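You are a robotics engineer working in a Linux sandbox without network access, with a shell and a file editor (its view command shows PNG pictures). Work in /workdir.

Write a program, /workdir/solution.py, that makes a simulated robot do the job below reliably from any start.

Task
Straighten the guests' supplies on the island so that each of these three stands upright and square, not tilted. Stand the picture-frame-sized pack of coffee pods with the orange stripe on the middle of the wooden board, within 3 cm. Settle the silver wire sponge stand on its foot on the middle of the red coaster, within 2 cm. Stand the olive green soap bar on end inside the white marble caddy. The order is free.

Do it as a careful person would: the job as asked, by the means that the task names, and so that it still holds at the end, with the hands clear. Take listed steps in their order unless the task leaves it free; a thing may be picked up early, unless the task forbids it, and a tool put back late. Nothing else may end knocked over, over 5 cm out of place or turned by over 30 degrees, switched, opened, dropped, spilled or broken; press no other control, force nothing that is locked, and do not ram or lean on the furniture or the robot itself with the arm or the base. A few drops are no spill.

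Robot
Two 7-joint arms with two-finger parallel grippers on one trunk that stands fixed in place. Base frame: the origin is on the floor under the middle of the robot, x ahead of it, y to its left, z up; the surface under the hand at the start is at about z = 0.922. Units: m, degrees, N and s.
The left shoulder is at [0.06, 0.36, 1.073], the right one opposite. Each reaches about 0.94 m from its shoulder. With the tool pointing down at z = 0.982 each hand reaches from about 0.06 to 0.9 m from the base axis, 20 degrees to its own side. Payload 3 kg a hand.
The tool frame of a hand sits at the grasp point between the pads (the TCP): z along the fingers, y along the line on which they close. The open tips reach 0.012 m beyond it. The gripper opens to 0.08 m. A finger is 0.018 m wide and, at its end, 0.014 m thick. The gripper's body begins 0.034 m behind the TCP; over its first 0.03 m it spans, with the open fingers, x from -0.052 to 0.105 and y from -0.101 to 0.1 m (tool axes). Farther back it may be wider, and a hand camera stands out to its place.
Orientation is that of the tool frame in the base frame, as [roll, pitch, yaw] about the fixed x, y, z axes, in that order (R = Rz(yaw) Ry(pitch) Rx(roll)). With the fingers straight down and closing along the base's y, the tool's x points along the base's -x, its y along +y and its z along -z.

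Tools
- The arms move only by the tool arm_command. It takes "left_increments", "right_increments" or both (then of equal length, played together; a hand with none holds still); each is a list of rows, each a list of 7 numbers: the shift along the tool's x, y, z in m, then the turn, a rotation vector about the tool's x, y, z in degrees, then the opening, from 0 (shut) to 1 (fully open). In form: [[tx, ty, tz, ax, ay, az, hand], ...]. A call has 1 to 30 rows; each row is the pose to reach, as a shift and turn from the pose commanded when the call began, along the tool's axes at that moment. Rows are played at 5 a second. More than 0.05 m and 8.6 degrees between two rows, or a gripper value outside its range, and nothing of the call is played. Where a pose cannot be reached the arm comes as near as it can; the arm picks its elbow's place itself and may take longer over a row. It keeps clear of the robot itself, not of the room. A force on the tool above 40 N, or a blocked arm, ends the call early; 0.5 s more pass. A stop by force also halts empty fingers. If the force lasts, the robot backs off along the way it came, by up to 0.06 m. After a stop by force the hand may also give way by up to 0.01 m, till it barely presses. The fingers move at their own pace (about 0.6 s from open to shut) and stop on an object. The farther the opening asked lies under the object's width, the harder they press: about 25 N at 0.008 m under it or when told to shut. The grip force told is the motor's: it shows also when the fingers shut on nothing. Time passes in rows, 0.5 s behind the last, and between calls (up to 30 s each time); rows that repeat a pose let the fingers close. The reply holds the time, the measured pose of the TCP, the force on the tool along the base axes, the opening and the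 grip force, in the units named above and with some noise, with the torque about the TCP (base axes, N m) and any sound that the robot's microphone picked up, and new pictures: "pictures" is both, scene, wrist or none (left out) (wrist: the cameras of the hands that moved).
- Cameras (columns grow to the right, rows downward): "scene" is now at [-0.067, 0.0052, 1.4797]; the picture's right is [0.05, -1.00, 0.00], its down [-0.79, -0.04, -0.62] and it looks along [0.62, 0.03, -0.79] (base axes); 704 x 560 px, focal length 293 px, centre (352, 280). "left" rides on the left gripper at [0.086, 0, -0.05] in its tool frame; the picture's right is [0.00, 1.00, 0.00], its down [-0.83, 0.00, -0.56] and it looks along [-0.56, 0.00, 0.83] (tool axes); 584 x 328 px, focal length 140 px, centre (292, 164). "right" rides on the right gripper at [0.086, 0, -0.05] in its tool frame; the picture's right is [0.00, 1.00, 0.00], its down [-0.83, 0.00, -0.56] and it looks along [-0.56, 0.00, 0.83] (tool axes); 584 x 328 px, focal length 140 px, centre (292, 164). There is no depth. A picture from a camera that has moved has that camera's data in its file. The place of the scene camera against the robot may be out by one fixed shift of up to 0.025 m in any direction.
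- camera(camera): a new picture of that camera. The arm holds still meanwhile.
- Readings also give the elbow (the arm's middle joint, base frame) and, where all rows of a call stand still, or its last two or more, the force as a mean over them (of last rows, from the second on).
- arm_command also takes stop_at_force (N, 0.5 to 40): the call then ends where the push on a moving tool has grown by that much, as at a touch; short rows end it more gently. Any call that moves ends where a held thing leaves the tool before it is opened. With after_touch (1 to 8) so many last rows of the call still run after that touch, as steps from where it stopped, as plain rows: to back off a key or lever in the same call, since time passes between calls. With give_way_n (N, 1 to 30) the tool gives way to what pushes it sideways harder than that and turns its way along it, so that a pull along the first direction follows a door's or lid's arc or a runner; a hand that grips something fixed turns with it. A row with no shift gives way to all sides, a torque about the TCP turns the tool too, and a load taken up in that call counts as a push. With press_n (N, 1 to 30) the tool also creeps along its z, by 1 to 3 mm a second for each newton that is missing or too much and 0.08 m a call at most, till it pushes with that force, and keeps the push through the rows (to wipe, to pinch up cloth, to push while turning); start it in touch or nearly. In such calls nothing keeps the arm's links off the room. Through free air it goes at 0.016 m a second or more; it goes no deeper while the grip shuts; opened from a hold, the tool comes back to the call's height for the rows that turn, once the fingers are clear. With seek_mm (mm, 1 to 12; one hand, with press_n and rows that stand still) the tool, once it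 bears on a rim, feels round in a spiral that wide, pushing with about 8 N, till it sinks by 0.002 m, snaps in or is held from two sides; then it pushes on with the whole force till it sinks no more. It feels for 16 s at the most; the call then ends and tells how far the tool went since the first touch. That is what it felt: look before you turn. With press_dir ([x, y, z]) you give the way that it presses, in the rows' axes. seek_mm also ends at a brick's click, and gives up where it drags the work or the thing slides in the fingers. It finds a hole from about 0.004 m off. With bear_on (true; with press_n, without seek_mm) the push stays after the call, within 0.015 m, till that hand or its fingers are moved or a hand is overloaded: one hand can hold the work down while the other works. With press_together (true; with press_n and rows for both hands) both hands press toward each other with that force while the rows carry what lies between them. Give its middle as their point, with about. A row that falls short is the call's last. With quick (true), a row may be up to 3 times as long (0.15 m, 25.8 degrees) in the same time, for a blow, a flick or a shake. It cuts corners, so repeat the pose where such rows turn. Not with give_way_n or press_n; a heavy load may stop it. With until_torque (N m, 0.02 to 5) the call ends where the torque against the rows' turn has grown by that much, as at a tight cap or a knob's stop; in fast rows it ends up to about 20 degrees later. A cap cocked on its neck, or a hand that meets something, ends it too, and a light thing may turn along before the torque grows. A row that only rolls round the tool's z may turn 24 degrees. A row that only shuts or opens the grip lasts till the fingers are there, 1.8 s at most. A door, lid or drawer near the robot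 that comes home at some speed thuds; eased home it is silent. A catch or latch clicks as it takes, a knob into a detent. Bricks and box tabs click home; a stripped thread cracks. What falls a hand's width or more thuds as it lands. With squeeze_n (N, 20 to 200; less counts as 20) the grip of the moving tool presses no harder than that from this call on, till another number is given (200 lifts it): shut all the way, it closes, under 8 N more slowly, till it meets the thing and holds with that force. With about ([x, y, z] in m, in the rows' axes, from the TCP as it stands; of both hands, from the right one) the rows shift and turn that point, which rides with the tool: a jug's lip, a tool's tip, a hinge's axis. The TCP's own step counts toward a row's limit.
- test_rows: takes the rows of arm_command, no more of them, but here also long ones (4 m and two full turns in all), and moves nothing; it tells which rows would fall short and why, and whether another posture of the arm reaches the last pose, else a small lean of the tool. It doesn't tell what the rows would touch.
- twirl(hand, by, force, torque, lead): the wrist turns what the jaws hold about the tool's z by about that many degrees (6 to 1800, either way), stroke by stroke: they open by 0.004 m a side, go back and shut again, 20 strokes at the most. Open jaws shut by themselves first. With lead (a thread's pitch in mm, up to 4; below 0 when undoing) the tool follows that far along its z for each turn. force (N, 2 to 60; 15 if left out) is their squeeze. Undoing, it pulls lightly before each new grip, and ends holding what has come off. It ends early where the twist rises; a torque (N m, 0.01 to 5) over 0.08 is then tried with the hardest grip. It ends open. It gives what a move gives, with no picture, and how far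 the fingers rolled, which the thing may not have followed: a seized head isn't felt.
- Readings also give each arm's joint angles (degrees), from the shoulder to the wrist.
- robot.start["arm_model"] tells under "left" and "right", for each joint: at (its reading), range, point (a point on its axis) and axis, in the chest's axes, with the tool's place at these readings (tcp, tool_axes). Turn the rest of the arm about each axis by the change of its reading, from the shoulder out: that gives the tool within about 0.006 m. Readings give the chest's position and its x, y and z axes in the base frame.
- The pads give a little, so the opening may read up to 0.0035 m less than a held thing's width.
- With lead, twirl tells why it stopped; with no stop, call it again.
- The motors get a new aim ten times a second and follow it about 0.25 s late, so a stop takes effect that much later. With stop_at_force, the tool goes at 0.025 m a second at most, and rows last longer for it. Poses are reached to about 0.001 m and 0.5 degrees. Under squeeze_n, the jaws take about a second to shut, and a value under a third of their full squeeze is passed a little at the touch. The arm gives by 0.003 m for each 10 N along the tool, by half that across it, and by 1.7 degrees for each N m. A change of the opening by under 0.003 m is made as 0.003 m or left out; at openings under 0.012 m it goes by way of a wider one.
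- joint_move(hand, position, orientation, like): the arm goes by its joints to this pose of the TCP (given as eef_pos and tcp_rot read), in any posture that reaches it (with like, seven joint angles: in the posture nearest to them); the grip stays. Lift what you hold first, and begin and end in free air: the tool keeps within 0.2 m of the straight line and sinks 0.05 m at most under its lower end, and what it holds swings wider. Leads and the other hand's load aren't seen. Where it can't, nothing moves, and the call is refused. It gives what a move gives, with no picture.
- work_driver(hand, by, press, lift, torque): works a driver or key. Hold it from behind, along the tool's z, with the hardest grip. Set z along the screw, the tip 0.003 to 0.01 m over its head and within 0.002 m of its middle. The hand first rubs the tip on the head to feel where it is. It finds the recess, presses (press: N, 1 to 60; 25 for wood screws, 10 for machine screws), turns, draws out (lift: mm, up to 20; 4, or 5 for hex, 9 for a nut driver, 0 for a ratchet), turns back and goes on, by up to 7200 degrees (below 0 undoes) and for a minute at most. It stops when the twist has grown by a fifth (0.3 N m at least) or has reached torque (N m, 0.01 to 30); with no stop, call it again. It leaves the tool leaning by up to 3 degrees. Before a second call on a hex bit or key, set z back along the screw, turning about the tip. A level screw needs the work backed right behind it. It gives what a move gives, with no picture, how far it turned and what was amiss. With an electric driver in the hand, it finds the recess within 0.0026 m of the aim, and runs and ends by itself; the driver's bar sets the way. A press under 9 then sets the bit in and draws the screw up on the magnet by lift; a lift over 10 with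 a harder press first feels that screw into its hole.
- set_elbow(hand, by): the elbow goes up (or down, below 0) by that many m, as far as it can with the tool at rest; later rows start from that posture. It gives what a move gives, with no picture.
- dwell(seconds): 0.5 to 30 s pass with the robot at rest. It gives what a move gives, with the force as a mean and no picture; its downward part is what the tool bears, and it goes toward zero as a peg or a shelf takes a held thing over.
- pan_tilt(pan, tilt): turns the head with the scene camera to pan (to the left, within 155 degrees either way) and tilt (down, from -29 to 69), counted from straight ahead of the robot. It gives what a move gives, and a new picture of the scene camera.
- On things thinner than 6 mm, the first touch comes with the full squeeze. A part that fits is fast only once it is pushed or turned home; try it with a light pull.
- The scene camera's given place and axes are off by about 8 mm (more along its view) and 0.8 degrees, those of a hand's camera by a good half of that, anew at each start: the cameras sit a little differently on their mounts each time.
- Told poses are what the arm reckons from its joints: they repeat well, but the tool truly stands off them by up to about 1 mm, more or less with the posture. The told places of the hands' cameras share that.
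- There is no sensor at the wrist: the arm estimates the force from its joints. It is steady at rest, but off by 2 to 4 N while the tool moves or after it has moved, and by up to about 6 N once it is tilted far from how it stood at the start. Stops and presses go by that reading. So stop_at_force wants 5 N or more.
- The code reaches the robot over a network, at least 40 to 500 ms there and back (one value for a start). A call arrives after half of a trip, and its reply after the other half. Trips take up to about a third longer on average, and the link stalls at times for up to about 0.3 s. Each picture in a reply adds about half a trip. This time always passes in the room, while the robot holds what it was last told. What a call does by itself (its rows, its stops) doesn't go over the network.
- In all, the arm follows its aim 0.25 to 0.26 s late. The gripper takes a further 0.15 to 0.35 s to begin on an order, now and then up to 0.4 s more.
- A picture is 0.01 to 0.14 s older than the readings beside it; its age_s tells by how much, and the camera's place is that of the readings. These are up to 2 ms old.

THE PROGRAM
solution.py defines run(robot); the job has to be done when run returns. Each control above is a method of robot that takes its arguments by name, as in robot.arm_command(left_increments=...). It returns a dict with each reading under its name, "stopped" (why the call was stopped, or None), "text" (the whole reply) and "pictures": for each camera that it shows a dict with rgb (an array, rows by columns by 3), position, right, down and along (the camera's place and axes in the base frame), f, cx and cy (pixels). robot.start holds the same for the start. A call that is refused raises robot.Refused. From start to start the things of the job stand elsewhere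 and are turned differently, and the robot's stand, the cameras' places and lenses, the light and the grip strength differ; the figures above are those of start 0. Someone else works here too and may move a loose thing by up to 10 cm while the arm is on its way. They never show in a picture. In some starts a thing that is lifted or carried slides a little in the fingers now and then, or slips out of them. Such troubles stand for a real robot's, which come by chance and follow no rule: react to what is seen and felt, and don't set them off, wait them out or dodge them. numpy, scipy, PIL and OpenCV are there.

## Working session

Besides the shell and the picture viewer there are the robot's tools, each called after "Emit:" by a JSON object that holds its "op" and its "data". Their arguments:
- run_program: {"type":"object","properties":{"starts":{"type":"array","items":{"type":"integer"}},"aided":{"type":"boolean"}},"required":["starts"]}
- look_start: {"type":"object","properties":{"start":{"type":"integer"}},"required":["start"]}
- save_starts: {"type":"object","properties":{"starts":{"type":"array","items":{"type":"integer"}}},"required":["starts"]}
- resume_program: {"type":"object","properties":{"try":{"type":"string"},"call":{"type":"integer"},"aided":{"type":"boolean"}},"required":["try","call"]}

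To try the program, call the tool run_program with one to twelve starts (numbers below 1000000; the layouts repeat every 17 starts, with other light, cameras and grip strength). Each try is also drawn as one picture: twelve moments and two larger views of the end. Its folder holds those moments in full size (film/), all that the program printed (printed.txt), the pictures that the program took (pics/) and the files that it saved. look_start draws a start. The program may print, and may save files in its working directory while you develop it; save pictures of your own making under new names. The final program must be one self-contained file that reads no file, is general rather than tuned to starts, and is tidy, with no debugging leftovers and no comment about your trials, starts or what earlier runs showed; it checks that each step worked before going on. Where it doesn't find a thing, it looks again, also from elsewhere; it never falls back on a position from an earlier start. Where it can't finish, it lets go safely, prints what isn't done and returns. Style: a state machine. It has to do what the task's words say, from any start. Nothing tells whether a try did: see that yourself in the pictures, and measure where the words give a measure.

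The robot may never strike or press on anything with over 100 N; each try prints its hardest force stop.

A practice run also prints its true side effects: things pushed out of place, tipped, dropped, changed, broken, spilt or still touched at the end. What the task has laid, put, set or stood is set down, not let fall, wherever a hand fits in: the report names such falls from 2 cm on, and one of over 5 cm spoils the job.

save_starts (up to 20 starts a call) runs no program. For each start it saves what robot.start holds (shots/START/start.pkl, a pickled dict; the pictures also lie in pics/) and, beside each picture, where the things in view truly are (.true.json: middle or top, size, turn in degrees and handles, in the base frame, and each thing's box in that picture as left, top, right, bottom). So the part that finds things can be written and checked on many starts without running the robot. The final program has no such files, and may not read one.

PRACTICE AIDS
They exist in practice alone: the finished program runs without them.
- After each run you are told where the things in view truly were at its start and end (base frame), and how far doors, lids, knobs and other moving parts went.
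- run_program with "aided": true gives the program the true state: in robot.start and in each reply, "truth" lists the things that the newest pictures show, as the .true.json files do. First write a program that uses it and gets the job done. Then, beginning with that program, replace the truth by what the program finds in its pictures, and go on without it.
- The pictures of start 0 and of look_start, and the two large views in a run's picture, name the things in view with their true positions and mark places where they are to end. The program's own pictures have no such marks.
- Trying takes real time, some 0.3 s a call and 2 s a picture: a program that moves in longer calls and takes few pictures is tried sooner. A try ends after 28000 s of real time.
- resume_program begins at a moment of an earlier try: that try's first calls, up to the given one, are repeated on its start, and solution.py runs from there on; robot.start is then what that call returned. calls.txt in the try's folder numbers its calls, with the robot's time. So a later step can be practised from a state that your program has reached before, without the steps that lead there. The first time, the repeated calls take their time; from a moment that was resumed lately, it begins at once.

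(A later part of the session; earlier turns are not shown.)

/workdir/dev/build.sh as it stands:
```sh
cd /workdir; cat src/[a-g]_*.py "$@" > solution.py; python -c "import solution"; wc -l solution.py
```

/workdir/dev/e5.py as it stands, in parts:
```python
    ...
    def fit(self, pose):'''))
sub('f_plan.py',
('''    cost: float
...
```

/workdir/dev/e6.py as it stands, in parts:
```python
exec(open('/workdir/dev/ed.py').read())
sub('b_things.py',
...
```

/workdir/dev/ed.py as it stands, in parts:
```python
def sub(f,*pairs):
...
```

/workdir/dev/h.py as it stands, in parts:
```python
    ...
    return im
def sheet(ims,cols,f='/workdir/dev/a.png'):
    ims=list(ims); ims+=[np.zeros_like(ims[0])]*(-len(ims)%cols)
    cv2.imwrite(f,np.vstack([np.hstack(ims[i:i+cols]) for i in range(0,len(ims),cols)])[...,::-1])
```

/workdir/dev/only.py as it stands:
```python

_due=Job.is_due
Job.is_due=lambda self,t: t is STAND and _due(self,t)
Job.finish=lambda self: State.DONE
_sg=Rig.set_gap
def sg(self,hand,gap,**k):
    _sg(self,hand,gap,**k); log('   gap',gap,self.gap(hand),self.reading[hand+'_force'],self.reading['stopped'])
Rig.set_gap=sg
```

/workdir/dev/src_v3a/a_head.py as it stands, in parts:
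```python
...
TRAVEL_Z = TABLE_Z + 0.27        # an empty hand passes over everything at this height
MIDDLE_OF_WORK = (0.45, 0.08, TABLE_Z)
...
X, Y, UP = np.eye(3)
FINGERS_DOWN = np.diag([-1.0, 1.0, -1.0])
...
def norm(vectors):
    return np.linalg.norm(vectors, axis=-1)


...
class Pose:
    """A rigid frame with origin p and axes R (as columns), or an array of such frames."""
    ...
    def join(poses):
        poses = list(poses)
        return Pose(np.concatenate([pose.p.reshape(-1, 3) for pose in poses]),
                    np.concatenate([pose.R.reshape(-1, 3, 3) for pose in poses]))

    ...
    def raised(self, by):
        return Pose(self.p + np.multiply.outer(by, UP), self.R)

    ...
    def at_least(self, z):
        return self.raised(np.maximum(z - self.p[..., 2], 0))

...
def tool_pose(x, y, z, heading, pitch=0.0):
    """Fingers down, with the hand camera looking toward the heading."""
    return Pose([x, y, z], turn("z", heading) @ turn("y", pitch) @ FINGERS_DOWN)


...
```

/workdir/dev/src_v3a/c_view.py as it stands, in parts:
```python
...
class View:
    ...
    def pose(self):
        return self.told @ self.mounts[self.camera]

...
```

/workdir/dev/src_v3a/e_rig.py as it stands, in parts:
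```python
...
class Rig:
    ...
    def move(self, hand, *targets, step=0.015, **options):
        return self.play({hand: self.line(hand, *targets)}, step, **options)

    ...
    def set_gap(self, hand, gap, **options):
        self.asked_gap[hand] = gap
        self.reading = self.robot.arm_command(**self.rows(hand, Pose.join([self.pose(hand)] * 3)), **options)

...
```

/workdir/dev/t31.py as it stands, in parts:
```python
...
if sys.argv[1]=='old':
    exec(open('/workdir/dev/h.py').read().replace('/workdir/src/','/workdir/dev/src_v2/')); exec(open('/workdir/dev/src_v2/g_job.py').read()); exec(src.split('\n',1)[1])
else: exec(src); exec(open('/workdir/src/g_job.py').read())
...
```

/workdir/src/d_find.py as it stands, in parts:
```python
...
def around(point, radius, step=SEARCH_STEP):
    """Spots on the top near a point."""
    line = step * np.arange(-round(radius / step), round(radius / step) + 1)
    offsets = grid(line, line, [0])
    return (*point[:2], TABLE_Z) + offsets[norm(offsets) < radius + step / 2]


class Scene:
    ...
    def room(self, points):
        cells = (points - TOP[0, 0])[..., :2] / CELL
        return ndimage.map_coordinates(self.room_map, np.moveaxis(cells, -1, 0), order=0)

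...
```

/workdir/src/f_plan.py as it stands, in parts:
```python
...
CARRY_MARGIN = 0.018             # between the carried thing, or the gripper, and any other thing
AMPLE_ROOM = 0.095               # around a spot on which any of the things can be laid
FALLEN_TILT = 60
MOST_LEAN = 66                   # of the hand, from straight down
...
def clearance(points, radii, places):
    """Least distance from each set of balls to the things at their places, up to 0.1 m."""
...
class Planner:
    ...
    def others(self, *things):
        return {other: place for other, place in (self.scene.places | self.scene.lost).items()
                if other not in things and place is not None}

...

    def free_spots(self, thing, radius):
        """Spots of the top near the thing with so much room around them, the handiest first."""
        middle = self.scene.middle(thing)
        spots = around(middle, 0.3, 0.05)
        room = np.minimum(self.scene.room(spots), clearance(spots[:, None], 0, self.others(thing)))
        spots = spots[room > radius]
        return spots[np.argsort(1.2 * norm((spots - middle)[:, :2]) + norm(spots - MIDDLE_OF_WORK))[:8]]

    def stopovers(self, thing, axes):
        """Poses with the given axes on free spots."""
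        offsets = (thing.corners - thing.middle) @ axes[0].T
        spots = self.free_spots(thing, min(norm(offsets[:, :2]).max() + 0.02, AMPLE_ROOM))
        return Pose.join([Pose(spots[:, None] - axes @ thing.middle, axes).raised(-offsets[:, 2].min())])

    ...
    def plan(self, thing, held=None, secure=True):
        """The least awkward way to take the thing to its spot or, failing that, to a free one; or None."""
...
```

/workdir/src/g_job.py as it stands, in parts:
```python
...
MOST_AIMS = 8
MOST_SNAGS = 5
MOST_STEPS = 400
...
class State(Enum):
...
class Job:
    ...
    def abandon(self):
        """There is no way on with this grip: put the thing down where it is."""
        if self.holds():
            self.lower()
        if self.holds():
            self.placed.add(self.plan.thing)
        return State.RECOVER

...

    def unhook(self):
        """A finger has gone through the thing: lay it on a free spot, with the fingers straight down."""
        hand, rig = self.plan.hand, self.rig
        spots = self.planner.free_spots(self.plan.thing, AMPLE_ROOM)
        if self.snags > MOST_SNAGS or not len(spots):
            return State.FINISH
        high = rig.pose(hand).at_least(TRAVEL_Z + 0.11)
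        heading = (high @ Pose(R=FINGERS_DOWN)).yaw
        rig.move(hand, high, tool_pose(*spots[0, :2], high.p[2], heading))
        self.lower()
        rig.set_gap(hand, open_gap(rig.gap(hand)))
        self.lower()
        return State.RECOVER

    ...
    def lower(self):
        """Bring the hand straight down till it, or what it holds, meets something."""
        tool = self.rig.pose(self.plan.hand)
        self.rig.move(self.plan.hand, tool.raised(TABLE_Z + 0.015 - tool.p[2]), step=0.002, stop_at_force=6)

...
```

Emit:
{"op": "resume_program", "data": {"try": "023_start100", "call": 37, "aided": true}}

```text
start 100: the program ran to its end; ended at 257 s after 54 calls; force stops 0; side effects: sponge stand tipped; picture: runs/026_start100/film.png
truly, at the start (base frame, m): pack of refillable pods middle [0.321, 0.294, 1.004], turned -90.0 degrees; serving board top [0.426, -0.109, 0.944], turned -90.0 degrees; wire sponge stand middle [0.236, -0.062, 1.014], turned -123.0 degrees; silicone coaster middle [0.385, 0.148, 0.924], turned -31.0 degrees; olive soap bar middle [0.582, 0.301, 0.968], turned 101.0 degrees; marble caddy well top [0.596, 0.141, 0.929], turned -90.0 degrees; wooden board middle [0.426, -0.109, 0.933], turned -90.0 degrees; marble caddy middle [0.596, 0.141, 0.985], turned -90.0 degrees; bottle stopper middle [0.579, 0.162, 0.975], turned -96.0 degrees; bottle stopper middle [0.61, 0.193, 0.983], turned -96.0 degrees; sprung end of the grey-tipped tension rod middle [0.3, 0.517, 0.93], slid to -0.0 (shut 0.0, open 0.05); hand towel middle [0.525, 0.649, 0.933], its own corners [[0.436, 0.51, 0.925], [0.444, 0.507, 0.93], [0.451, 0.509, 0.936], [0.438, 0.525, 0.941]], 26% lying open; hand towel middle [0.739, 0.449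, 0.928], its own corners [[0.651, 0.167, 0.925], [0.654, 0.167, 0.931], [0.657, 0.724, 0.931], [0.654, 0.727, 0.925]], 53% lying open; sprung end of the white-tipped tension rod middle [0.542, -0.369, 0.885], slid to -0.0 (shut 0.0, open 0.05)
truly, at the end (base frame, m): pack of refillable pods middle [0.285, 0.289, 1.005], turned -107.0 degrees; serving board top [0.427, -0.109, 0.944], turned -90.0 degrees; wire sponge stand middle [0.376, 0.285, 1.024], turned 176.0 degrees; silicone coaster middle [0.385, 0.148, 0.924], turned -31.0 degrees; olive soap bar middle [0.582, 0.301, 0.968], turned 101.0 degrees; bottle stopper middle [0.61, 0.193, 0.983], turned -96.0 degrees; bottle stopper middle [0.579, 0.162, 0.975], turned -96.0 degrees; sprung end of the white-tipped tension rod middle [0.542, -0.369, 0.885], slid to -0.0 (shut 0.0, open 0.05)
truly, parts that move: sprung end of the grey-tipped tension rod slides from 0 (shut) to 50 (open) mm: -0 at the start, -0 to -0 on the way, -0 at the end; sprung end of the white-tipped tension rod slides from 0 (shut) to 50 (open) mm: -0 at the start, -0 to -0 on the way, -0 at the end; right island drawer slides from 0 (shut) to 300 (open) mm: 0 at the start, 0 to 0 on the way, 0 at the end
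Not done: the pack of pods does not stand at its place (wooden board).
Not done: the soap bar does not stand at its place (caddy).
Not done: the sponge stand does not stand at its place (coaster).
!abaH!unh???
```

```bash
cd /workdir && cut -c1-170 runs/025_start107/log.txt | head -16; cut -c1-260 runs/026_start100/log.txt | head -20; python - <<'E'
import cv2,glob,numpy as np
ims=[]
for r in ('025_start107','026_start100'):
    F=sorted(glob.glob(f'/workdir/runs/{r}/film/*.png')); print([f.split('/')[-1] for f in F])
    for f in F[3:11]:
        im=cv2.imread(f); h,w=im.shape[:2]; im=cv2.resize(im[int(.1*h):int(.65*h),int(.22*w):int(.72*w)],(350,300)); cv2.putText(im,f.split('/')[-1],(3,14),0,.5,(0,255,255),1); ims.append(im)
cv2.imwrite('/workdir/dev/a.png',np.vstack([np.hstack(ims[i:i+4]) for i in range(0,16,4)]))
E
```

```text
   77 aim>ABANDON v3 cpu0.8 spon(340 2 1142 y67 t30) true[0.298, 0.006, 1.122] y6.0 t15 sponge stand left w32 lean0 cost0.0 final1 spon(263 57 1019 y-37 t0) gap50.5 d0
   play: stopped in row 12 (left hand): the force on the tool changed by as much as was asked; the  []
   93 abandon>RECOVER v3 cpu0.0 spon(341 3 1040 y67 t30) true[0.298, 0.006, 1.122] y6.0 t15  gap50.5 d0
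  101 recover>UNHOOK v3 cpu0.0 spon(352 31 1095 y67 t30) true[0.298, 0.006, 1.122] y6.0 t15  gap50.5 d0
   play: stopped in row 9 (left hand): the force on the tool changed by as much as was asked; the c []
   play: stopped in row 5 (left hand): the force on the tool changed by as much as was asked; the c []
  136 unhook>RECOVER v3 cpu0.1  gap80.0 d0
  142 recover>UNHOOK v3 cpu0.0 spon(475 73 1104 y67 t0) true[0.298, 0.006, 1.122] y6.0 t15  gap50.5 d0
   play: stopped in row 8 (left hand): the force on the tool changed by as much as was asked; the c []
   play: stopped in row 5 (left hand): the force on the tool changed by as much as was asked; the c []
  176 unhook>RECOVER v3 cpu0.1  gap80.0 d0
  183 recover>UNHOOK v3 cpu0.0 spon(497 66 1104 y67 t0) true[0.298, 0.006, 1.122] y6.0 t15  gap50.5 d0
   play: stopped in row 8 (left hand): the force on the tool changed by as much as was asked; the c []
   play: stopped in row 5 (left hand): the force on the tool changed by as much as was asked; the c []
  217 unhook>RECOVER v3 cpu0.1  gap80.0 d0
  223 recover>UNHOOK v3 cpu0.0 spon(518 59 1104 y67 t0) true[0.298, 0.006, 1.122] y6.0 t15  gap50.2 d0
   84 aim>ABANDON v3 cpu1.1 spon(242 111 1168 y-121 t31) true[0.161, 0.143, 1.169] y-120.0 t29 sponge stand left w32 lean0 cost0.0 final1 spon(381 160 1019 y-31 t0) gap4.6 d0
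   play:  ['left hand out of reach, approached as far as the arm can: row 14 (row 14: joint 2, 4 at its end (1 is at the shoulder); short by 0.004 m and 0.0 degrees)']
  109 abandon>RECOVER v3 cpu0.0 spon(243 109 996 y-121 t31) true[0.161, 0.143, 1.169] y-120.0 t29  gap4.6 d0
  117 recover>UNHOOK v3 cpu0.0 spon(218 125 1083 y-121 t31) true[0.161, 0.143, 1.169] y-120.0 t29  gap3.9 d0
   play: stopped in row 22 (left hand): the force on the tool changed by as much as was asked; the  []
   play: stopped in row 26 (left hand): the force on the tool changed by as much as was asked; the  []
  163 unhook>RECOVER v3 cpu0.1  gap37.5 d0
  170 recover>CHOOSE v3 cpu0.0 LOST sponge stand  
  170 choose>SEEK v3 cpu0.0 LOST sponge stand sponge stand left w32 lean0 cost0.0 final1 spon(381 160 1019 y-31 t0) 
  183 seek>CHOOSE v10 cpu11.7 pack(284 290 1004 y-107 t0) true[0.285, 0.289, 1.005] y-107.0 t1 LOST sponge stand  
  183 choose>SEEK v10 cpu0.0 LOST sponge stand sponge stand left w32 lean0 cost0.0 final1 spon(381 160 1019 y-31 t0) 
  211 seek>CHOOSE v17 cpu33.0 LOST sponge stand  
  211 choose>SEEK v17 cpu0.0 LOST sponge stand sponge stand left w32 lean0 cost0.0 final1 spon(381 160 1019 y-31 t0) 
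  255 seek>CHOOSE v24 cpu34.6 LOST sponge stand  
  255 choose>REVIEW v24 cpu0.0 LOST sponge stand  
  255 choose>FINISH v24 cpu0.0 LOST sponge stand  
  255 finish>DONE v24 cpu0.0 LOST sponge stand  
['00_0s.png', '01_37s.png', '02_52s.png', '03_73s.png', '04_84s.png', '05_106s.png', '06_124s.png', '07_153s.png', '08_174s.png', '09_211s.png', '10_239s.png', '11_277s.png']
['00_0s.png', '01_18s.png', '02_45s.png', '03_67s.png', '04_81s.png', '05_99s.png', '06_113s.png', '07_144s.png', '08_165s.png', '09_200s.png', '10_212s.png', '11_257s.png']
```

View /workdir/dev/a.png

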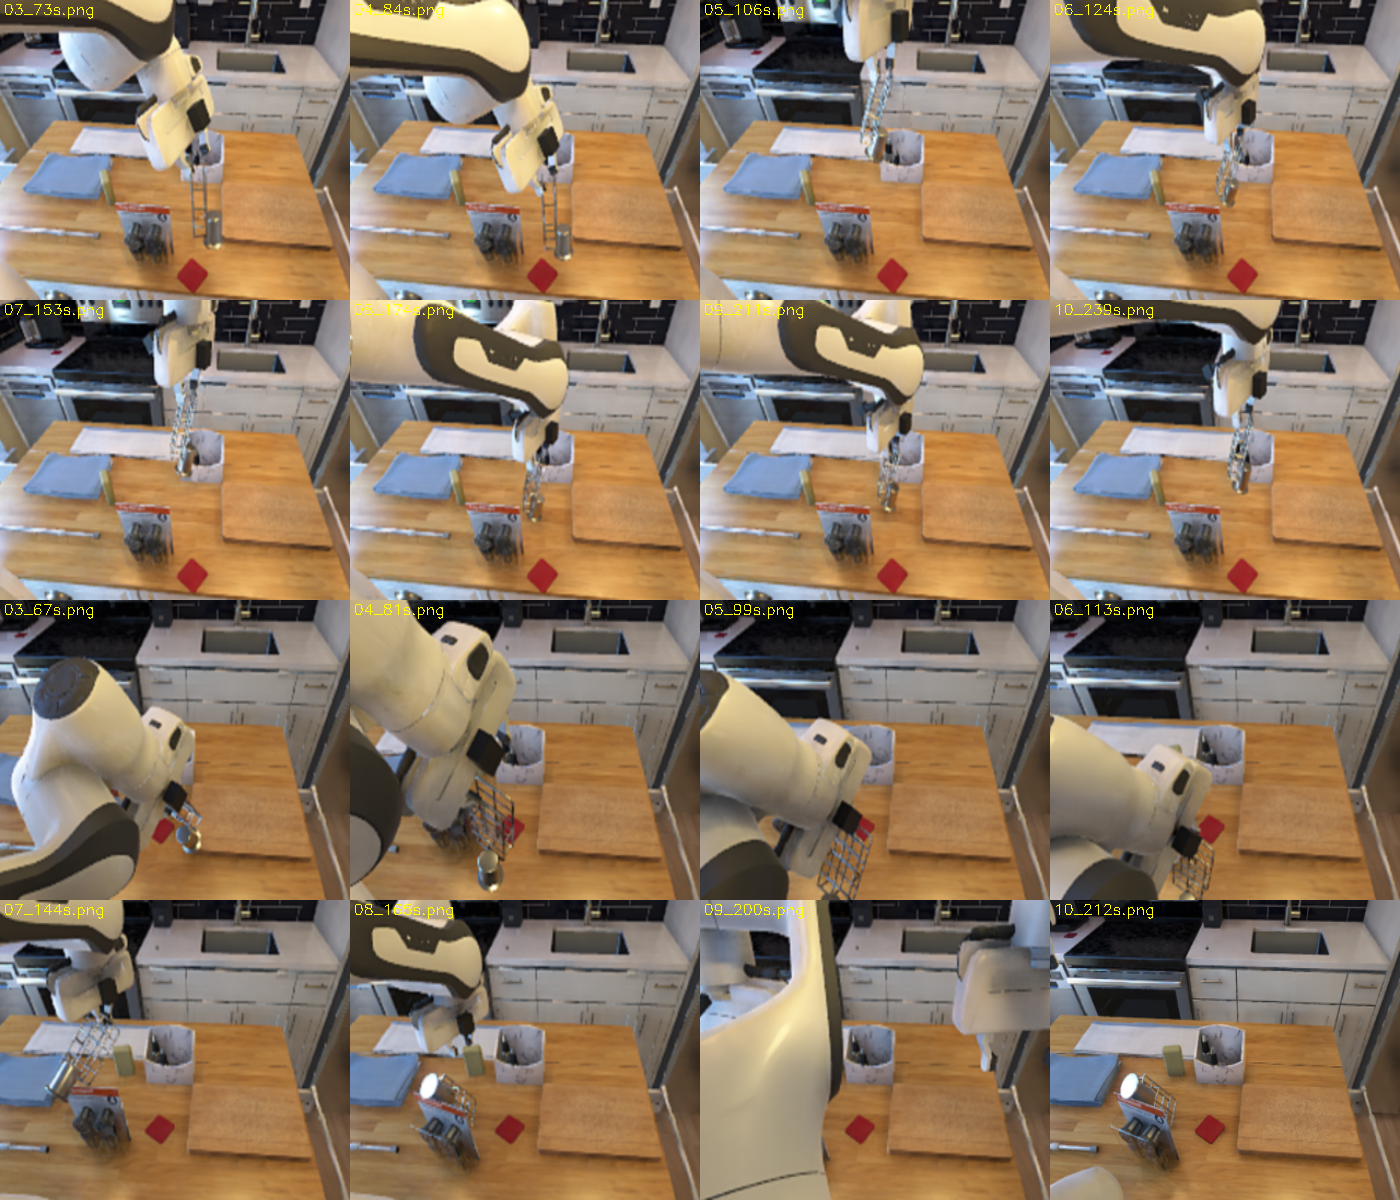

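```bash
cd /workdir && python - <<'E'
exec(open('/workdir/dev/ed.py').read())
sub('f_plan.py',
("    def free_spots(self, thing, radius):","        return Pose.join([Pose(spots[:, None] - axes @ thing.middle, axes).raised(",
'''    def room_for(self, thing, points):
        """How far each point is from the other things, from the clutter and from the top's edge."""
        return np.minimum(self.scene.room(points), clearance(points[:, None], 0.1, self.others(thing)) + 0.1)

    def stopovers(self, thing, axes):
        """Poses with the given axes on free spots of the top nearby."""
        middle, offsets = self.scene.middle(thing), (thing.corners - thing.middle) @ axes[0].T
        spots = around(middle, 0.3, 0.05)
        spots = spots[self.room_for(thing, spots) > min(norm(offsets[:, :2]).max() + 0.02, 0.095)]
        spots = spots[np.argsort(1.2 * norm((spots - middle)[:, :2]) + norm(spots - MIDDLE_OF_WORK))[:8]]
'''),
("AMPLE_ROOM = 0.095               # around a spot on which any of the things can be laid\n",""))
sub('g_job.py',
("MOST_SNAGS = 5","MOST_SNAGS = 3"),
("    def unhook(self):","        self.lower()\n        rig.set_gap(hand, open_gap",'''    def unhook(self):
        """A finger has gone through the thing: lay it on the roomiest spot, with the fingers straight down."""
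        if self.snags > MOST_SNAGS:
            return State.FINISH
        hand, rig, spots = self.plan.hand, self.rig, around(MIDDLE_OF_WORK, 0.25)
        x, y, _ = spots[self.planner.room_for(self.plan.thing, spots + 0.1 * UP).argmax()]
        high = rig.pose(hand).at_least(TRAVEL_Z + 0.11)
        rig.move(hand, high, tool_pose(x, y, high.p[2], (high @ Pose(R=FINGERS_DOWN)).yaw))
'''))
E
sh dev/build.sh dev/trace.py dev/hooked.py
```

```text
1628 solution.py
```

Emit:
{"op": "resume_program", "data": {"try": "023_start100", "call": 37, "aided": true}}

```text
start 100: the program ran to its end; ended at 309 s after 75 calls; force stops 0; side effects: none; picture: runs/027_start100/film.png
truly, at the start (base frame, m): pack of refillable pods middle [0.321, 0.294, 1.004], turned -90.0 degrees; serving board top [0.426, -0.109, 0.944], turned -90.0 degrees; wire sponge stand middle [0.236, -0.062, 1.014], turned -123.0 degrees; silicone coaster middle [0.385, 0.148, 0.924], turned -31.0 degrees; olive soap bar middle [0.582, 0.301, 0.968], turned 101.0 degrees; marble caddy well top [0.596, 0.141, 0.929], turned -90.0 degrees; wooden board middle [0.426, -0.109, 0.933], turned -90.0 degrees; marble caddy middle [0.596, 0.141, 0.985], turned -90.0 degrees; bottle stopper middle [0.579, 0.162, 0.975], turned -96.0 degrees; bottle stopper middle [0.61, 0.193, 0.983], turned -96.0 degrees; sprung end of the grey-tipped tension rod middle [0.3, 0.517, 0.93], slid to -0.0 (shut 0.0, open 0.05); hand towel middle [0.525, 0.649, 0.933], its own corners [[0.436, 0.51, 0.925], [0.444, 0.507, 0.93], [0.451, 0.509, 0.936], [0.438, 0.525, 0.941]], 26% lying open; hand towel middle [0.739, 0.449, 0.928], its own corners [[0.651, 0.167, 0.925], [0.654, 0.167, 0.931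], [0.657, 0.724, 0.931], [0.654, 0.727, 0.925]], 53% lying open; sprung end of the white-tipped tension rod middle [0.542, -0.369, 0.885], slid to -0.0 (shut 0.0, open 0.05)
truly, at the end (base frame, m): pack of refillable pods middle [0.321, 0.294, 1.004], turned -90.0 degrees; serving board top [0.426, -0.109, 0.944], turned -90.0 degrees; wire sponge stand middle [0.396, 0.152, 1.019], turned -121.0 degrees; silicone coaster middle [0.385, 0.148, 0.924], turned -31.0 degrees; olive soap bar middle [0.582, 0.301, 0.968], turned 101.0 degrees; bottle stopper middle [0.579, 0.162, 0.975], turned -96.0 degrees; marble caddy middle [0.596, 0.141, 0.985], turned -90.0 degrees; bottle stopper middle [0.61, 0.193, 0.983], turned -96.0 degrees; sprung end of the grey-tipped tension rod middle [0.3, 0.517, 0.93], slid to -0.0 (shut 0.0, open 0.05); wooden board middle [0.426, -0.109, 0.933], turned -90.0 degrees; hand towel middle [0.525, 0.649, 0.933], its own corners [[0.436, 0.51, 0.925], [0.444, 0.507, 0.93], [0.451, 0.509, 0.936], [0.438, 0.525, 0.941]], 26% lying open; grey-tipped tension rod middle [0.3, 0.705, 0.93], turned -90.0 degrees; right island drawer middle [0.331, 0.029, 0.784], slid to 0.0 (shut 0.0, open 0.3); hand towel middle [0.739, 0.449, 0.928], its own corners [[0.651, 0.167, 0.925], [0.654, 0.167, 0.931], [0.657, 0.724, 0.931], [0.654, 0.727, 0.925]], 53% lying open; left island drawer middle [0.331, 0.588, 0.784], slid to 0.0 (shut 0.0, open 0.3)
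truly, parts that move: sprung end of the grey-tipped tension rod slides from 0 (shut) to 50 (open) mm: -0 at the start, -0 to -0 on the way, -0 at the end; sprung end of the white-tipped tension rod slides from 0 (shut) to 50 (open) mm: -0 at the start, -0 to -0 on the way, -0 at the end; right island drawer slides from 0 (shut) to 300 (open) mm: 0 at the start, 0 to 0 on the way, 0 at the end; left island drawer slides from 0 (shut) to 300 (open) mm: 0 at the start, 0 to 0 on the way, 0 at the end
Not done: the pack of pods does not stand at its place (wooden board).
Not done: the soap bar does not stand at its place (caddy).
!abaH!unh??sp65 sp
```

```bash
cd /workdir && awk '($2>370 && $2<378) || ($2>550 && $2<558)' runs/022_start96/calls.txt; sh dev/build.sh dev/trace.py dev/only.py
```

```text
158 371.4 s arm_command
159 373.7 s arm_command
160 377.4 s arm_command
161 377.8 s camera
234 551.8 s arm_command
235 553.9 s arm_command
236 555.8 s arm_command
1621 solution.py
```

Emit:
{"op": "resume_program", "data": {"try": "022_start96", "call": 159, "aided": true}}

```text
start 96: the program ran to its end; ended at 891 s after 231 calls; force stops 0; side effects: none; picture: runs/028_start96/film.png
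truly, at the start (base frame, m): pack of refillable pods middle [0.206, 0.1, 1.004], turned -90.0 degrees; serving board top [0.479, -0.18, 0.944], turned 11.0 degrees; wire sponge stand middle [0.223, -0.114, 1.014], turned 70.0 degrees; silicone coaster middle [0.286, 0.304, 0.924], turned 117.0 degrees; olive soap bar middle [0.347, 0.059, 0.968], turned -31.0 degrees; marble caddy well top [0.597, 0.091, 0.929], turned -90.0 degrees; bottle stopper middle [0.611, 0.143, 0.983], turned -96.0 degrees; bottle stopper middle [0.58, 0.112, 0.975], turned -96.0 degrees; wooden board middle [0.479, -0.18, 0.933], turned 11.0 degrees; marble caddy middle [0.597, 0.091, 0.985], turned -90.0 degrees; sprung end of the grey-tipped tension rod middle [0.3, 0.467, 0.93], slid to -0.0 (shut 0.0, open 0.05); hand towel middle [0.739, 0.399, 0.928], its own corners [[0.651, 0.117, 0.925], [0.654, 0.117, 0.931], [0.657, 0.674, 0.931], [0.655, 0.676, 0.925]], 53% lying open; hand towel middle [0.525, 0.598, 0.933], its own corners [[0.437, 0.46, 0.925], [0.444, 0.457, 0.93], [0.451, 0.459, 0.936], [0.438, 0.475, 0.941]], 26% lying open
truly, at the end (base frame, m): pack of refillable pods middle [0.48, -0.182, 1.026], turned -79.0 degrees; serving board top [0.479, -0.18, 0.944], turned 11.0 degrees; wire sponge stand middle [0.297, 0.301, 1.019], turned -153.0 degrees; silicone coaster middle [0.286, 0.304, 0.924], turned 117.0 degrees; olive soap bar middle [0.596, 0.065, 0.975], turned 0.0 degrees; sprung end of the grey-tipped tension rod middle [0.3, 0.467, 0.93], slid to -0.0 (shut 0.0, open 0.05); wooden board middle [0.479, -0.18, 0.933], turned 11.0 degrees; white-tipped tension rod middle [0.353, -0.419, 0.885], turned 0.0 degrees; hand towel middle [0.525, 0.598, 0.933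], its own corners [[0.437, 0.46, 0.925], [0.444, 0.457, 0.93], [0.451, 0.459, 0.936], [0.438, 0.475, 0.941]], 26% lying open; sprung end of the white-tipped tension rod middle [0.542, -0.419, 0.885], slid to -0.0 (shut 0.0, open 0.05); bottle stopper middle [0.611, 0.143, 0.983], turned -96.0 degrees; grey-tipped tension rod middle [0.3, 0.655, 0.93], turned -90.0 degrees; bottle stopper middle [0.58, 0.112, 0.975], turned -96.0 degrees
truly, parts that move: sprung end of the grey-tipped tension rod slides from 0 (shut) to 50 (open) mm: -0 at the start, -0 to -0 on the way, -0 at the end; sprung end of the white-tipped tension rod slides from 0 (shut) to 50 (open) mm: -0 at the start, -0 to -0 on the way, -0 at the end; right island drawer slides from 0 (shut) to 300 (open) mm: 0 at the start, 0 to 0 on the way, 0 at the end; left island drawer slides from 0 (shut) to 300 (open) mm: 0 at the start, 0 to 0 on the way, 0 at the end
?so0?sp97 sp~!car?sp97 sp~-!rel?sp97 sp~- sp!aba?sp65 sp
```

```bash
cd /workdir && cut -c1-215 runs/028_start96/log.txt | grep -v "SEEK\|force on the tool changed" | head -70
```

```text
  394 survey>CHOOSE v10 cpu17.7 coas(285 304 924 y27 t0) true[0.286, 0.304, 0.924] y117.0 t0 pack(502 -189 1004 y-72 t0) true[0.48, -0.182, 1.026] y-79.0 t0 cadd(596 93 984 y-90 t0) true[0.597, 0.091, 0.985] y-90.0 
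  426 seek>CHOOSE v17 cpu10.3 pack(479 -182 1026 y-80 t0) true[0.48, -0.182, 1.026] y-79.0 t0 soap(596 66 975 y0 t0) true[0.596, 0.065, 0.975] y0.0 t0 LOST sponge stand  
  452 seek>CHOOSE v24 cpu30.2 spon(336 -73 949 y19 t97) true[0.338, -0.075, 0.949] y17.0 t97  
  452 choose>APPROACH v24 cpu3.4 sponge stand right w38 lean125 cost51.6 final0 spon(386 77 942 y60 t107) 
  495 approach>GRASP v30 cpu2.7  
   gap 0 0.0398 [0.5, 1.0, 1.8] None
  509 grasp>CARRY v33 cpu2.7 spon(336 -73 949 y18 t97) true[0.338, -0.075, 0.949] y17.0 t97  gap39.8 d0
   play: stopped in row 8 (right hand): the held thing left the tool; the commanded pose is now the []
   gap 0 0.0 [1.4, 1.7, 0.1] None
  513 carry>RECOVER v33 cpu0.0 spon(347 -42 1006 y27 t100) true[0.338, -0.075, 0.949] y17.0 t97  gap0.0 d0
   gap 0 0.0 [0.8, 1.3, 0.3] None
  520 recover>CHOOSE v33 cpu0.0 LOST sponge stand  
  538 seek>CHOOSE v40 cpu10.5 spon(341 -77 950 y14 t97) true[0.343, -0.079, 0.949] y11.0 t97  
  538 choose>APPROACH v40 cpu3.6 sponge stand right w38 lean125 cost51.7 final0 spon(391 73 942 y60 t107) 
  571 approach>GRASP v46 cpu2.9  
   gap 0 0.0395 [0.0, 0.9, 2.0] None
  584 grasp>CARRY v49 cpu2.5 spon(341 -77 950 y13 t98) true[0.343, -0.079, 0.949] y11.0 t97  gap39.5 d0
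  589 carry>AIM v49 cpu0.0 spon(390 73 986 y60 t107) true[0.343, -0.079, 0.949] y11.0 t97  gap39.6 d0
   gap 0 0.0396 [0.2, 1.3, -3.9] None
  594 aim>SET_DOWN v52 cpu1.4 spon(390 73 986 y60 t107) true[0.391, 0.074, 0.986] y60.0 t106 sponge stand right w38 lean125 cost44.4 final0 spon(390 73 942 y60 t107) gap39.6 d0
  600 set_down>RELEASE v52 cpu0.0  gap39.6 d0
   gap 0.048600000000000004 0.0486 [0.7, 1.6, 0.8] None
   gap 0.0736 0.0736 [0.5, 1.5, 0.9] None
  606 release>RECOVER v55 cpu1.1 LOST sponge stand  
   gap 0 0.0 [0.5, 1.4, 0.0] None
  616 recover>CHOOSE v55 cpu0.0 LOST sponge stand  
  630 seek>CHOOSE v62 cpu10.9 spon(375 65 942 y86 t97) true[0.38, 0.064, 0.943] y57.0 t97  
  630 choose>APPROACH v62 cpu2.6 sponge stand left w75 lean90 cost52.0 final0 spon(375 115 942 y90 t97) 
  660 approach>GRASP v68 cpu2.7 spon(378 66 942 y85 t97) true[0.38, 0.064, 0.943] y57.0 t97  
   gap 0 0.0762 [0.4, -1.7, -1.5] None
  672 grasp>CARRY v71 cpu1.2 spon(378 65 942 y86 t97) true[0.38, 0.064, 0.943] y57.0 t97  gap76.2 d0
  675 carry>AIM v71 cpu0.0 spon(375 115 986 y90 t97) true[0.38, 0.064, 0.943] y57.0 t97  gap75.7 d0
   gap 0 0.0757 [0.5, -1.7, -4.5] None
  680 aim>SET_DOWN v74 cpu1.8 spon(385 112 981 y85 t77) true[0.387, 0.109, 0.981] y65.0 t77 sponge stand left w75 lean69 cost46.3 final0 spon(385 112 942 y90 t97) gap75.7 d0
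  687 set_down>RELEASE v74 cpu0.0  gap75.7 d0
   gap 0.08 0.0799 [0.4, -2.6, -0.1] None
   gap 0.08 0.0799 [0.5, -2.5, 0.0] None
  693 release>CHOOSE v77 cpu1.2 spon(385 112 942 y90 t97) true[0.387, 0.109, 0.943] y64.0 t97  
  693 choose>APPROACH v77 cpu1.3 sponge stand left w75 lean60 cost16.7 final1 spon(288 316 1019 y-63 t0) 
  716 approach>GRASP v83 cpu3.1 spon(385 108 942 y90 t97) true[0.387, 0.109, 0.943] y64.0 t97  
   gap 0 0.0762 [0.1, -2.2, 0.4] None
  729 grasp>CARRY v86 cpu1.9 spon(385 108 943 y91 t97) true[0.387, 0.108, 0.943] y64.0 t97  gap76.2 d0
  732 carry>AIM v86 cpu0.0 spon(368 140 993 y42 t98) true[0.387, 0.108, 0.943] y64.0 t97  gap75.7 d0
   gap 0 0.0757 [3.0, -2.4, -3.0] None
  737 aim>CARRY v89 cpu2.1 spon(369 135 985 y43 t89) true[0.371, 0.134, 0.986] y50.0 t90 sponge stand left w75 lean50 cost5.2 final1 spon(288 316 1019 y-63 t0) gap75.7 d0
  747 carry>AIM v89 cpu0.0 spon(289 316 1066 y-63 t0) true[0.371, 0.134, 0.986] y50.0 t90  gap75.7 d0
  747 aim>ABANDON v92 cpu1.6 spon(289 312 1058 y-57 t17) true[0.289, 0.313, 1.059] y-61.0 t17 sponge stand left w75 lean67 cost5.2 final1 spon(288 316 1019 y-63 t0) gap75.7 d0
  755 abandon>RECOVER v92 cpu0.0 spon(289 313 1024 y-56 t17) true[0.289, 0.313, 1.059] y-61.0 t17  gap75.7 d0
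   gap 0.08 0.0799 [1.5, 0.1, 3.9] None
   gap 0.08 0.0799 [1.6, 0.1, 3.7] None
   gap 0 0.0 [1.0, 0.7, 1.3] None
  765 recover>CHOOSE v92 cpu0.0 LOST sponge stand  
  779 seek>CHOOSE v99 cpu10.1 spon(390 396 974 y-53 t65) true[0.392, 0.398, 0.975] y-53.0 t64  
  779 choose>APPROACH v99 cpu1.3 sponge stand left w32 lean10 cost8.9 final1 spon(297 301 1019 y-153 t0) 
  808 approach>GRASP v105 cpu4.2  
   gap 0 0.0391 [-0.3, 1.4, 8.4] None
  823 grasp>CARRY v108 cpu2.8 spon(395 399 954 y-50 t46) true[0.392, 0.398, 0.975] y-53.0 t64  gap39.1 d0
  826 carry>AIM v108 cpu0.0 spon(388 393 1050 y-58 t40) true[0.392, 0.398, 0.975] y-53.0 t64  gap32.1 d0
   gap 0 0.0321 [1.0, 0.9, -2.6] None
  832 aim>CARRY v111 cpu3.5 spon(385 391 1045 y-56 t41) true[0.387, 0.391, 1.047] y-56.0 t40 sponge stand left w32 lean8 cost3.7 final1 spon(297 301 1019 y-153 t0) gap32.1 d0
  835 carry>AIM v111 cpu0.0 spon(368 374 1051 y-79 t30) true[0.387, 0.391, 1.047] y-56.0 t40  gap32.1 d0
   gap 0 0.0321 [0.3, 0.7, -2.8] None
  841 aim>CARRY v114 cpu2.6 spon(368 374 1051 y-79 t30) true[0.37, 0.374, 1.054] y-77.0 t29 sponge stand left w32 lean8 cost3.5 final1 spon(297 301 1019 y-153 t0) gap32.1 d0
  846 carry>AIM v114 cpu0.0 spon(297 301 1067 y-153 t0) true[0.37, 0.374, 1.054] y-77.0 t29  gap32.1 d0
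   gap 0 0.0321 [0.9, -0.1, -2.9] None
  852 aim>SET_DOWN v117 cpu2.8 spon(297 301 1067 y-153 t0) true[0.296, 0.301, 1.07] y-153.0 t1 sponge stand left w32 lean8 cost3.1 final1 spon(297 301 1019 y-153 t0) gap32.1 d0
  860 set_down>RELEASE v117 cpu0.1  gap32.1 d0
   gap 0.0411 0.041 [-0.1, -0.7, 0.4] None
   gap 0.06609999999999999 0.0659 [0.1, -0.6, 0.3] None
  866 release>CHOOSE v120 cpu1.6 spon(297 301 1019 y-153 t0) true[0.297, 0.301, 1.019] y-153.0 t0  
```

```bash
cd /workdir && sh dev/build.sh && awk 'length>115' solution.py; grep -n -i "truth\|pickle\|open(\|start [0-9]\|trial\|debug" solution.py; python -m pyflakes solution.py 2>&1 | head; cp solution.py dev/final_v3.py; rm -rf dev/src_v3; cp -r src dev/src_v3; sed -n '/def release/,/def to_seek/p' src/g_job.py
```

```text
1563 solution.py
python3.13: No module named pyflakes
    def release(self):
        """Let go, draw back and see that the thing stays as it was put."""
        plan, pinched = self.plan, self.pinches()
        self.let_go()
        self.scene.places[plan.thing] = plan.goal
        self.scene.follow(self.rig.look(), THINGS, focus=plan.thing)
        self.searches.clear()
        self.placed.add(plan.thing)
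        return State.RECOVER if pinched or plan.thing in self.scene.lost else State.CHOOSE

    def abandon(self):
        """There is no way on with this grip: put the thing down where it is."""
        if self.holds():
            self.lower()
        if self.holds():
            self.placed.add(self.plan.thing)
        return State.RECOVER

    def recover(self):
        """The thing is not where it should be: draw back, and feel whether it has caught on a finger."""
        plan, rig, scene = self.plan, self.rig, self.scene
        self.let_go()
        if plan.thing in scene.places:
            scene.lose(plan.thing)
        if rig.move(plan.hand, rig.pose(plan.hand).at_least(TRAVEL_Z - 0.04), step=0.025):
            rig.set_gap(plan.hand, 0)
            if rig.gap(plan.hand) > EMPTY_GAP:
                del scene.lost[plan.thing]
                self.carrying = self.holds()
                self.snags += 1
                return State.AIM if self.snags == 1 else State.UNHOOK
        rig.asked_gap[plan.hand] = FULL_GAP
        return State.CHOOSE

    def unhook(self):
        """A finger has gone through the thing: lay it on the roomiest spot, with the fingers straight down."""
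        if self.snags > MOST_SNAGS:
            return State.FINISH
        hand, rig, spots = self.plan.hand, self.rig, around(MIDDLE_OF_WORK, 0.25)
        x, y, _ = spots[self.planner.room_for(self.plan.thing, spots + 0.1 * UP).argmax()]
        high = rig.pose(hand).at_least(TRAVEL_Z + 0.11)
        rig.move(hand, high, tool_pose(x, y, high.p[2], (high @ Pose(R=FINGERS_DOWN)).yaw))
        self.lower()
        rig.set_gap(hand, open_gap(rig.gap(hand)))
        self.lower()
        return State.RECOVER

    def review(self):
        """With the hands clear, look at everything once more from all round."""
        views = self.tour()
        for thing in [thing for thing in THINGS if thing in self.scene.places]:
            spots = around(self.scene.middle(thing), 0.12)
            self.scene.lose(thing)
            self.scene.find(thing, views, spots, fallen=thing in TASKS, doubt=0.6)
        self.reviewed = True
        return State.CHOOSE

    def finish(self):
        """Put down whatever is still held, and say what is not done."""
        if self.carrying and self.holds():
            self.lower()
            self.let_go()
        for thing, (support, _) in TASKS.items():
            if not self.is_done(thing):
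                print(f"Not done: the {thing.name} does not stand at its place ({support.name}).")
        return State.DONE

    # -------------------------------------------------------------------------- steps and checks

    def to_seek(self):
```

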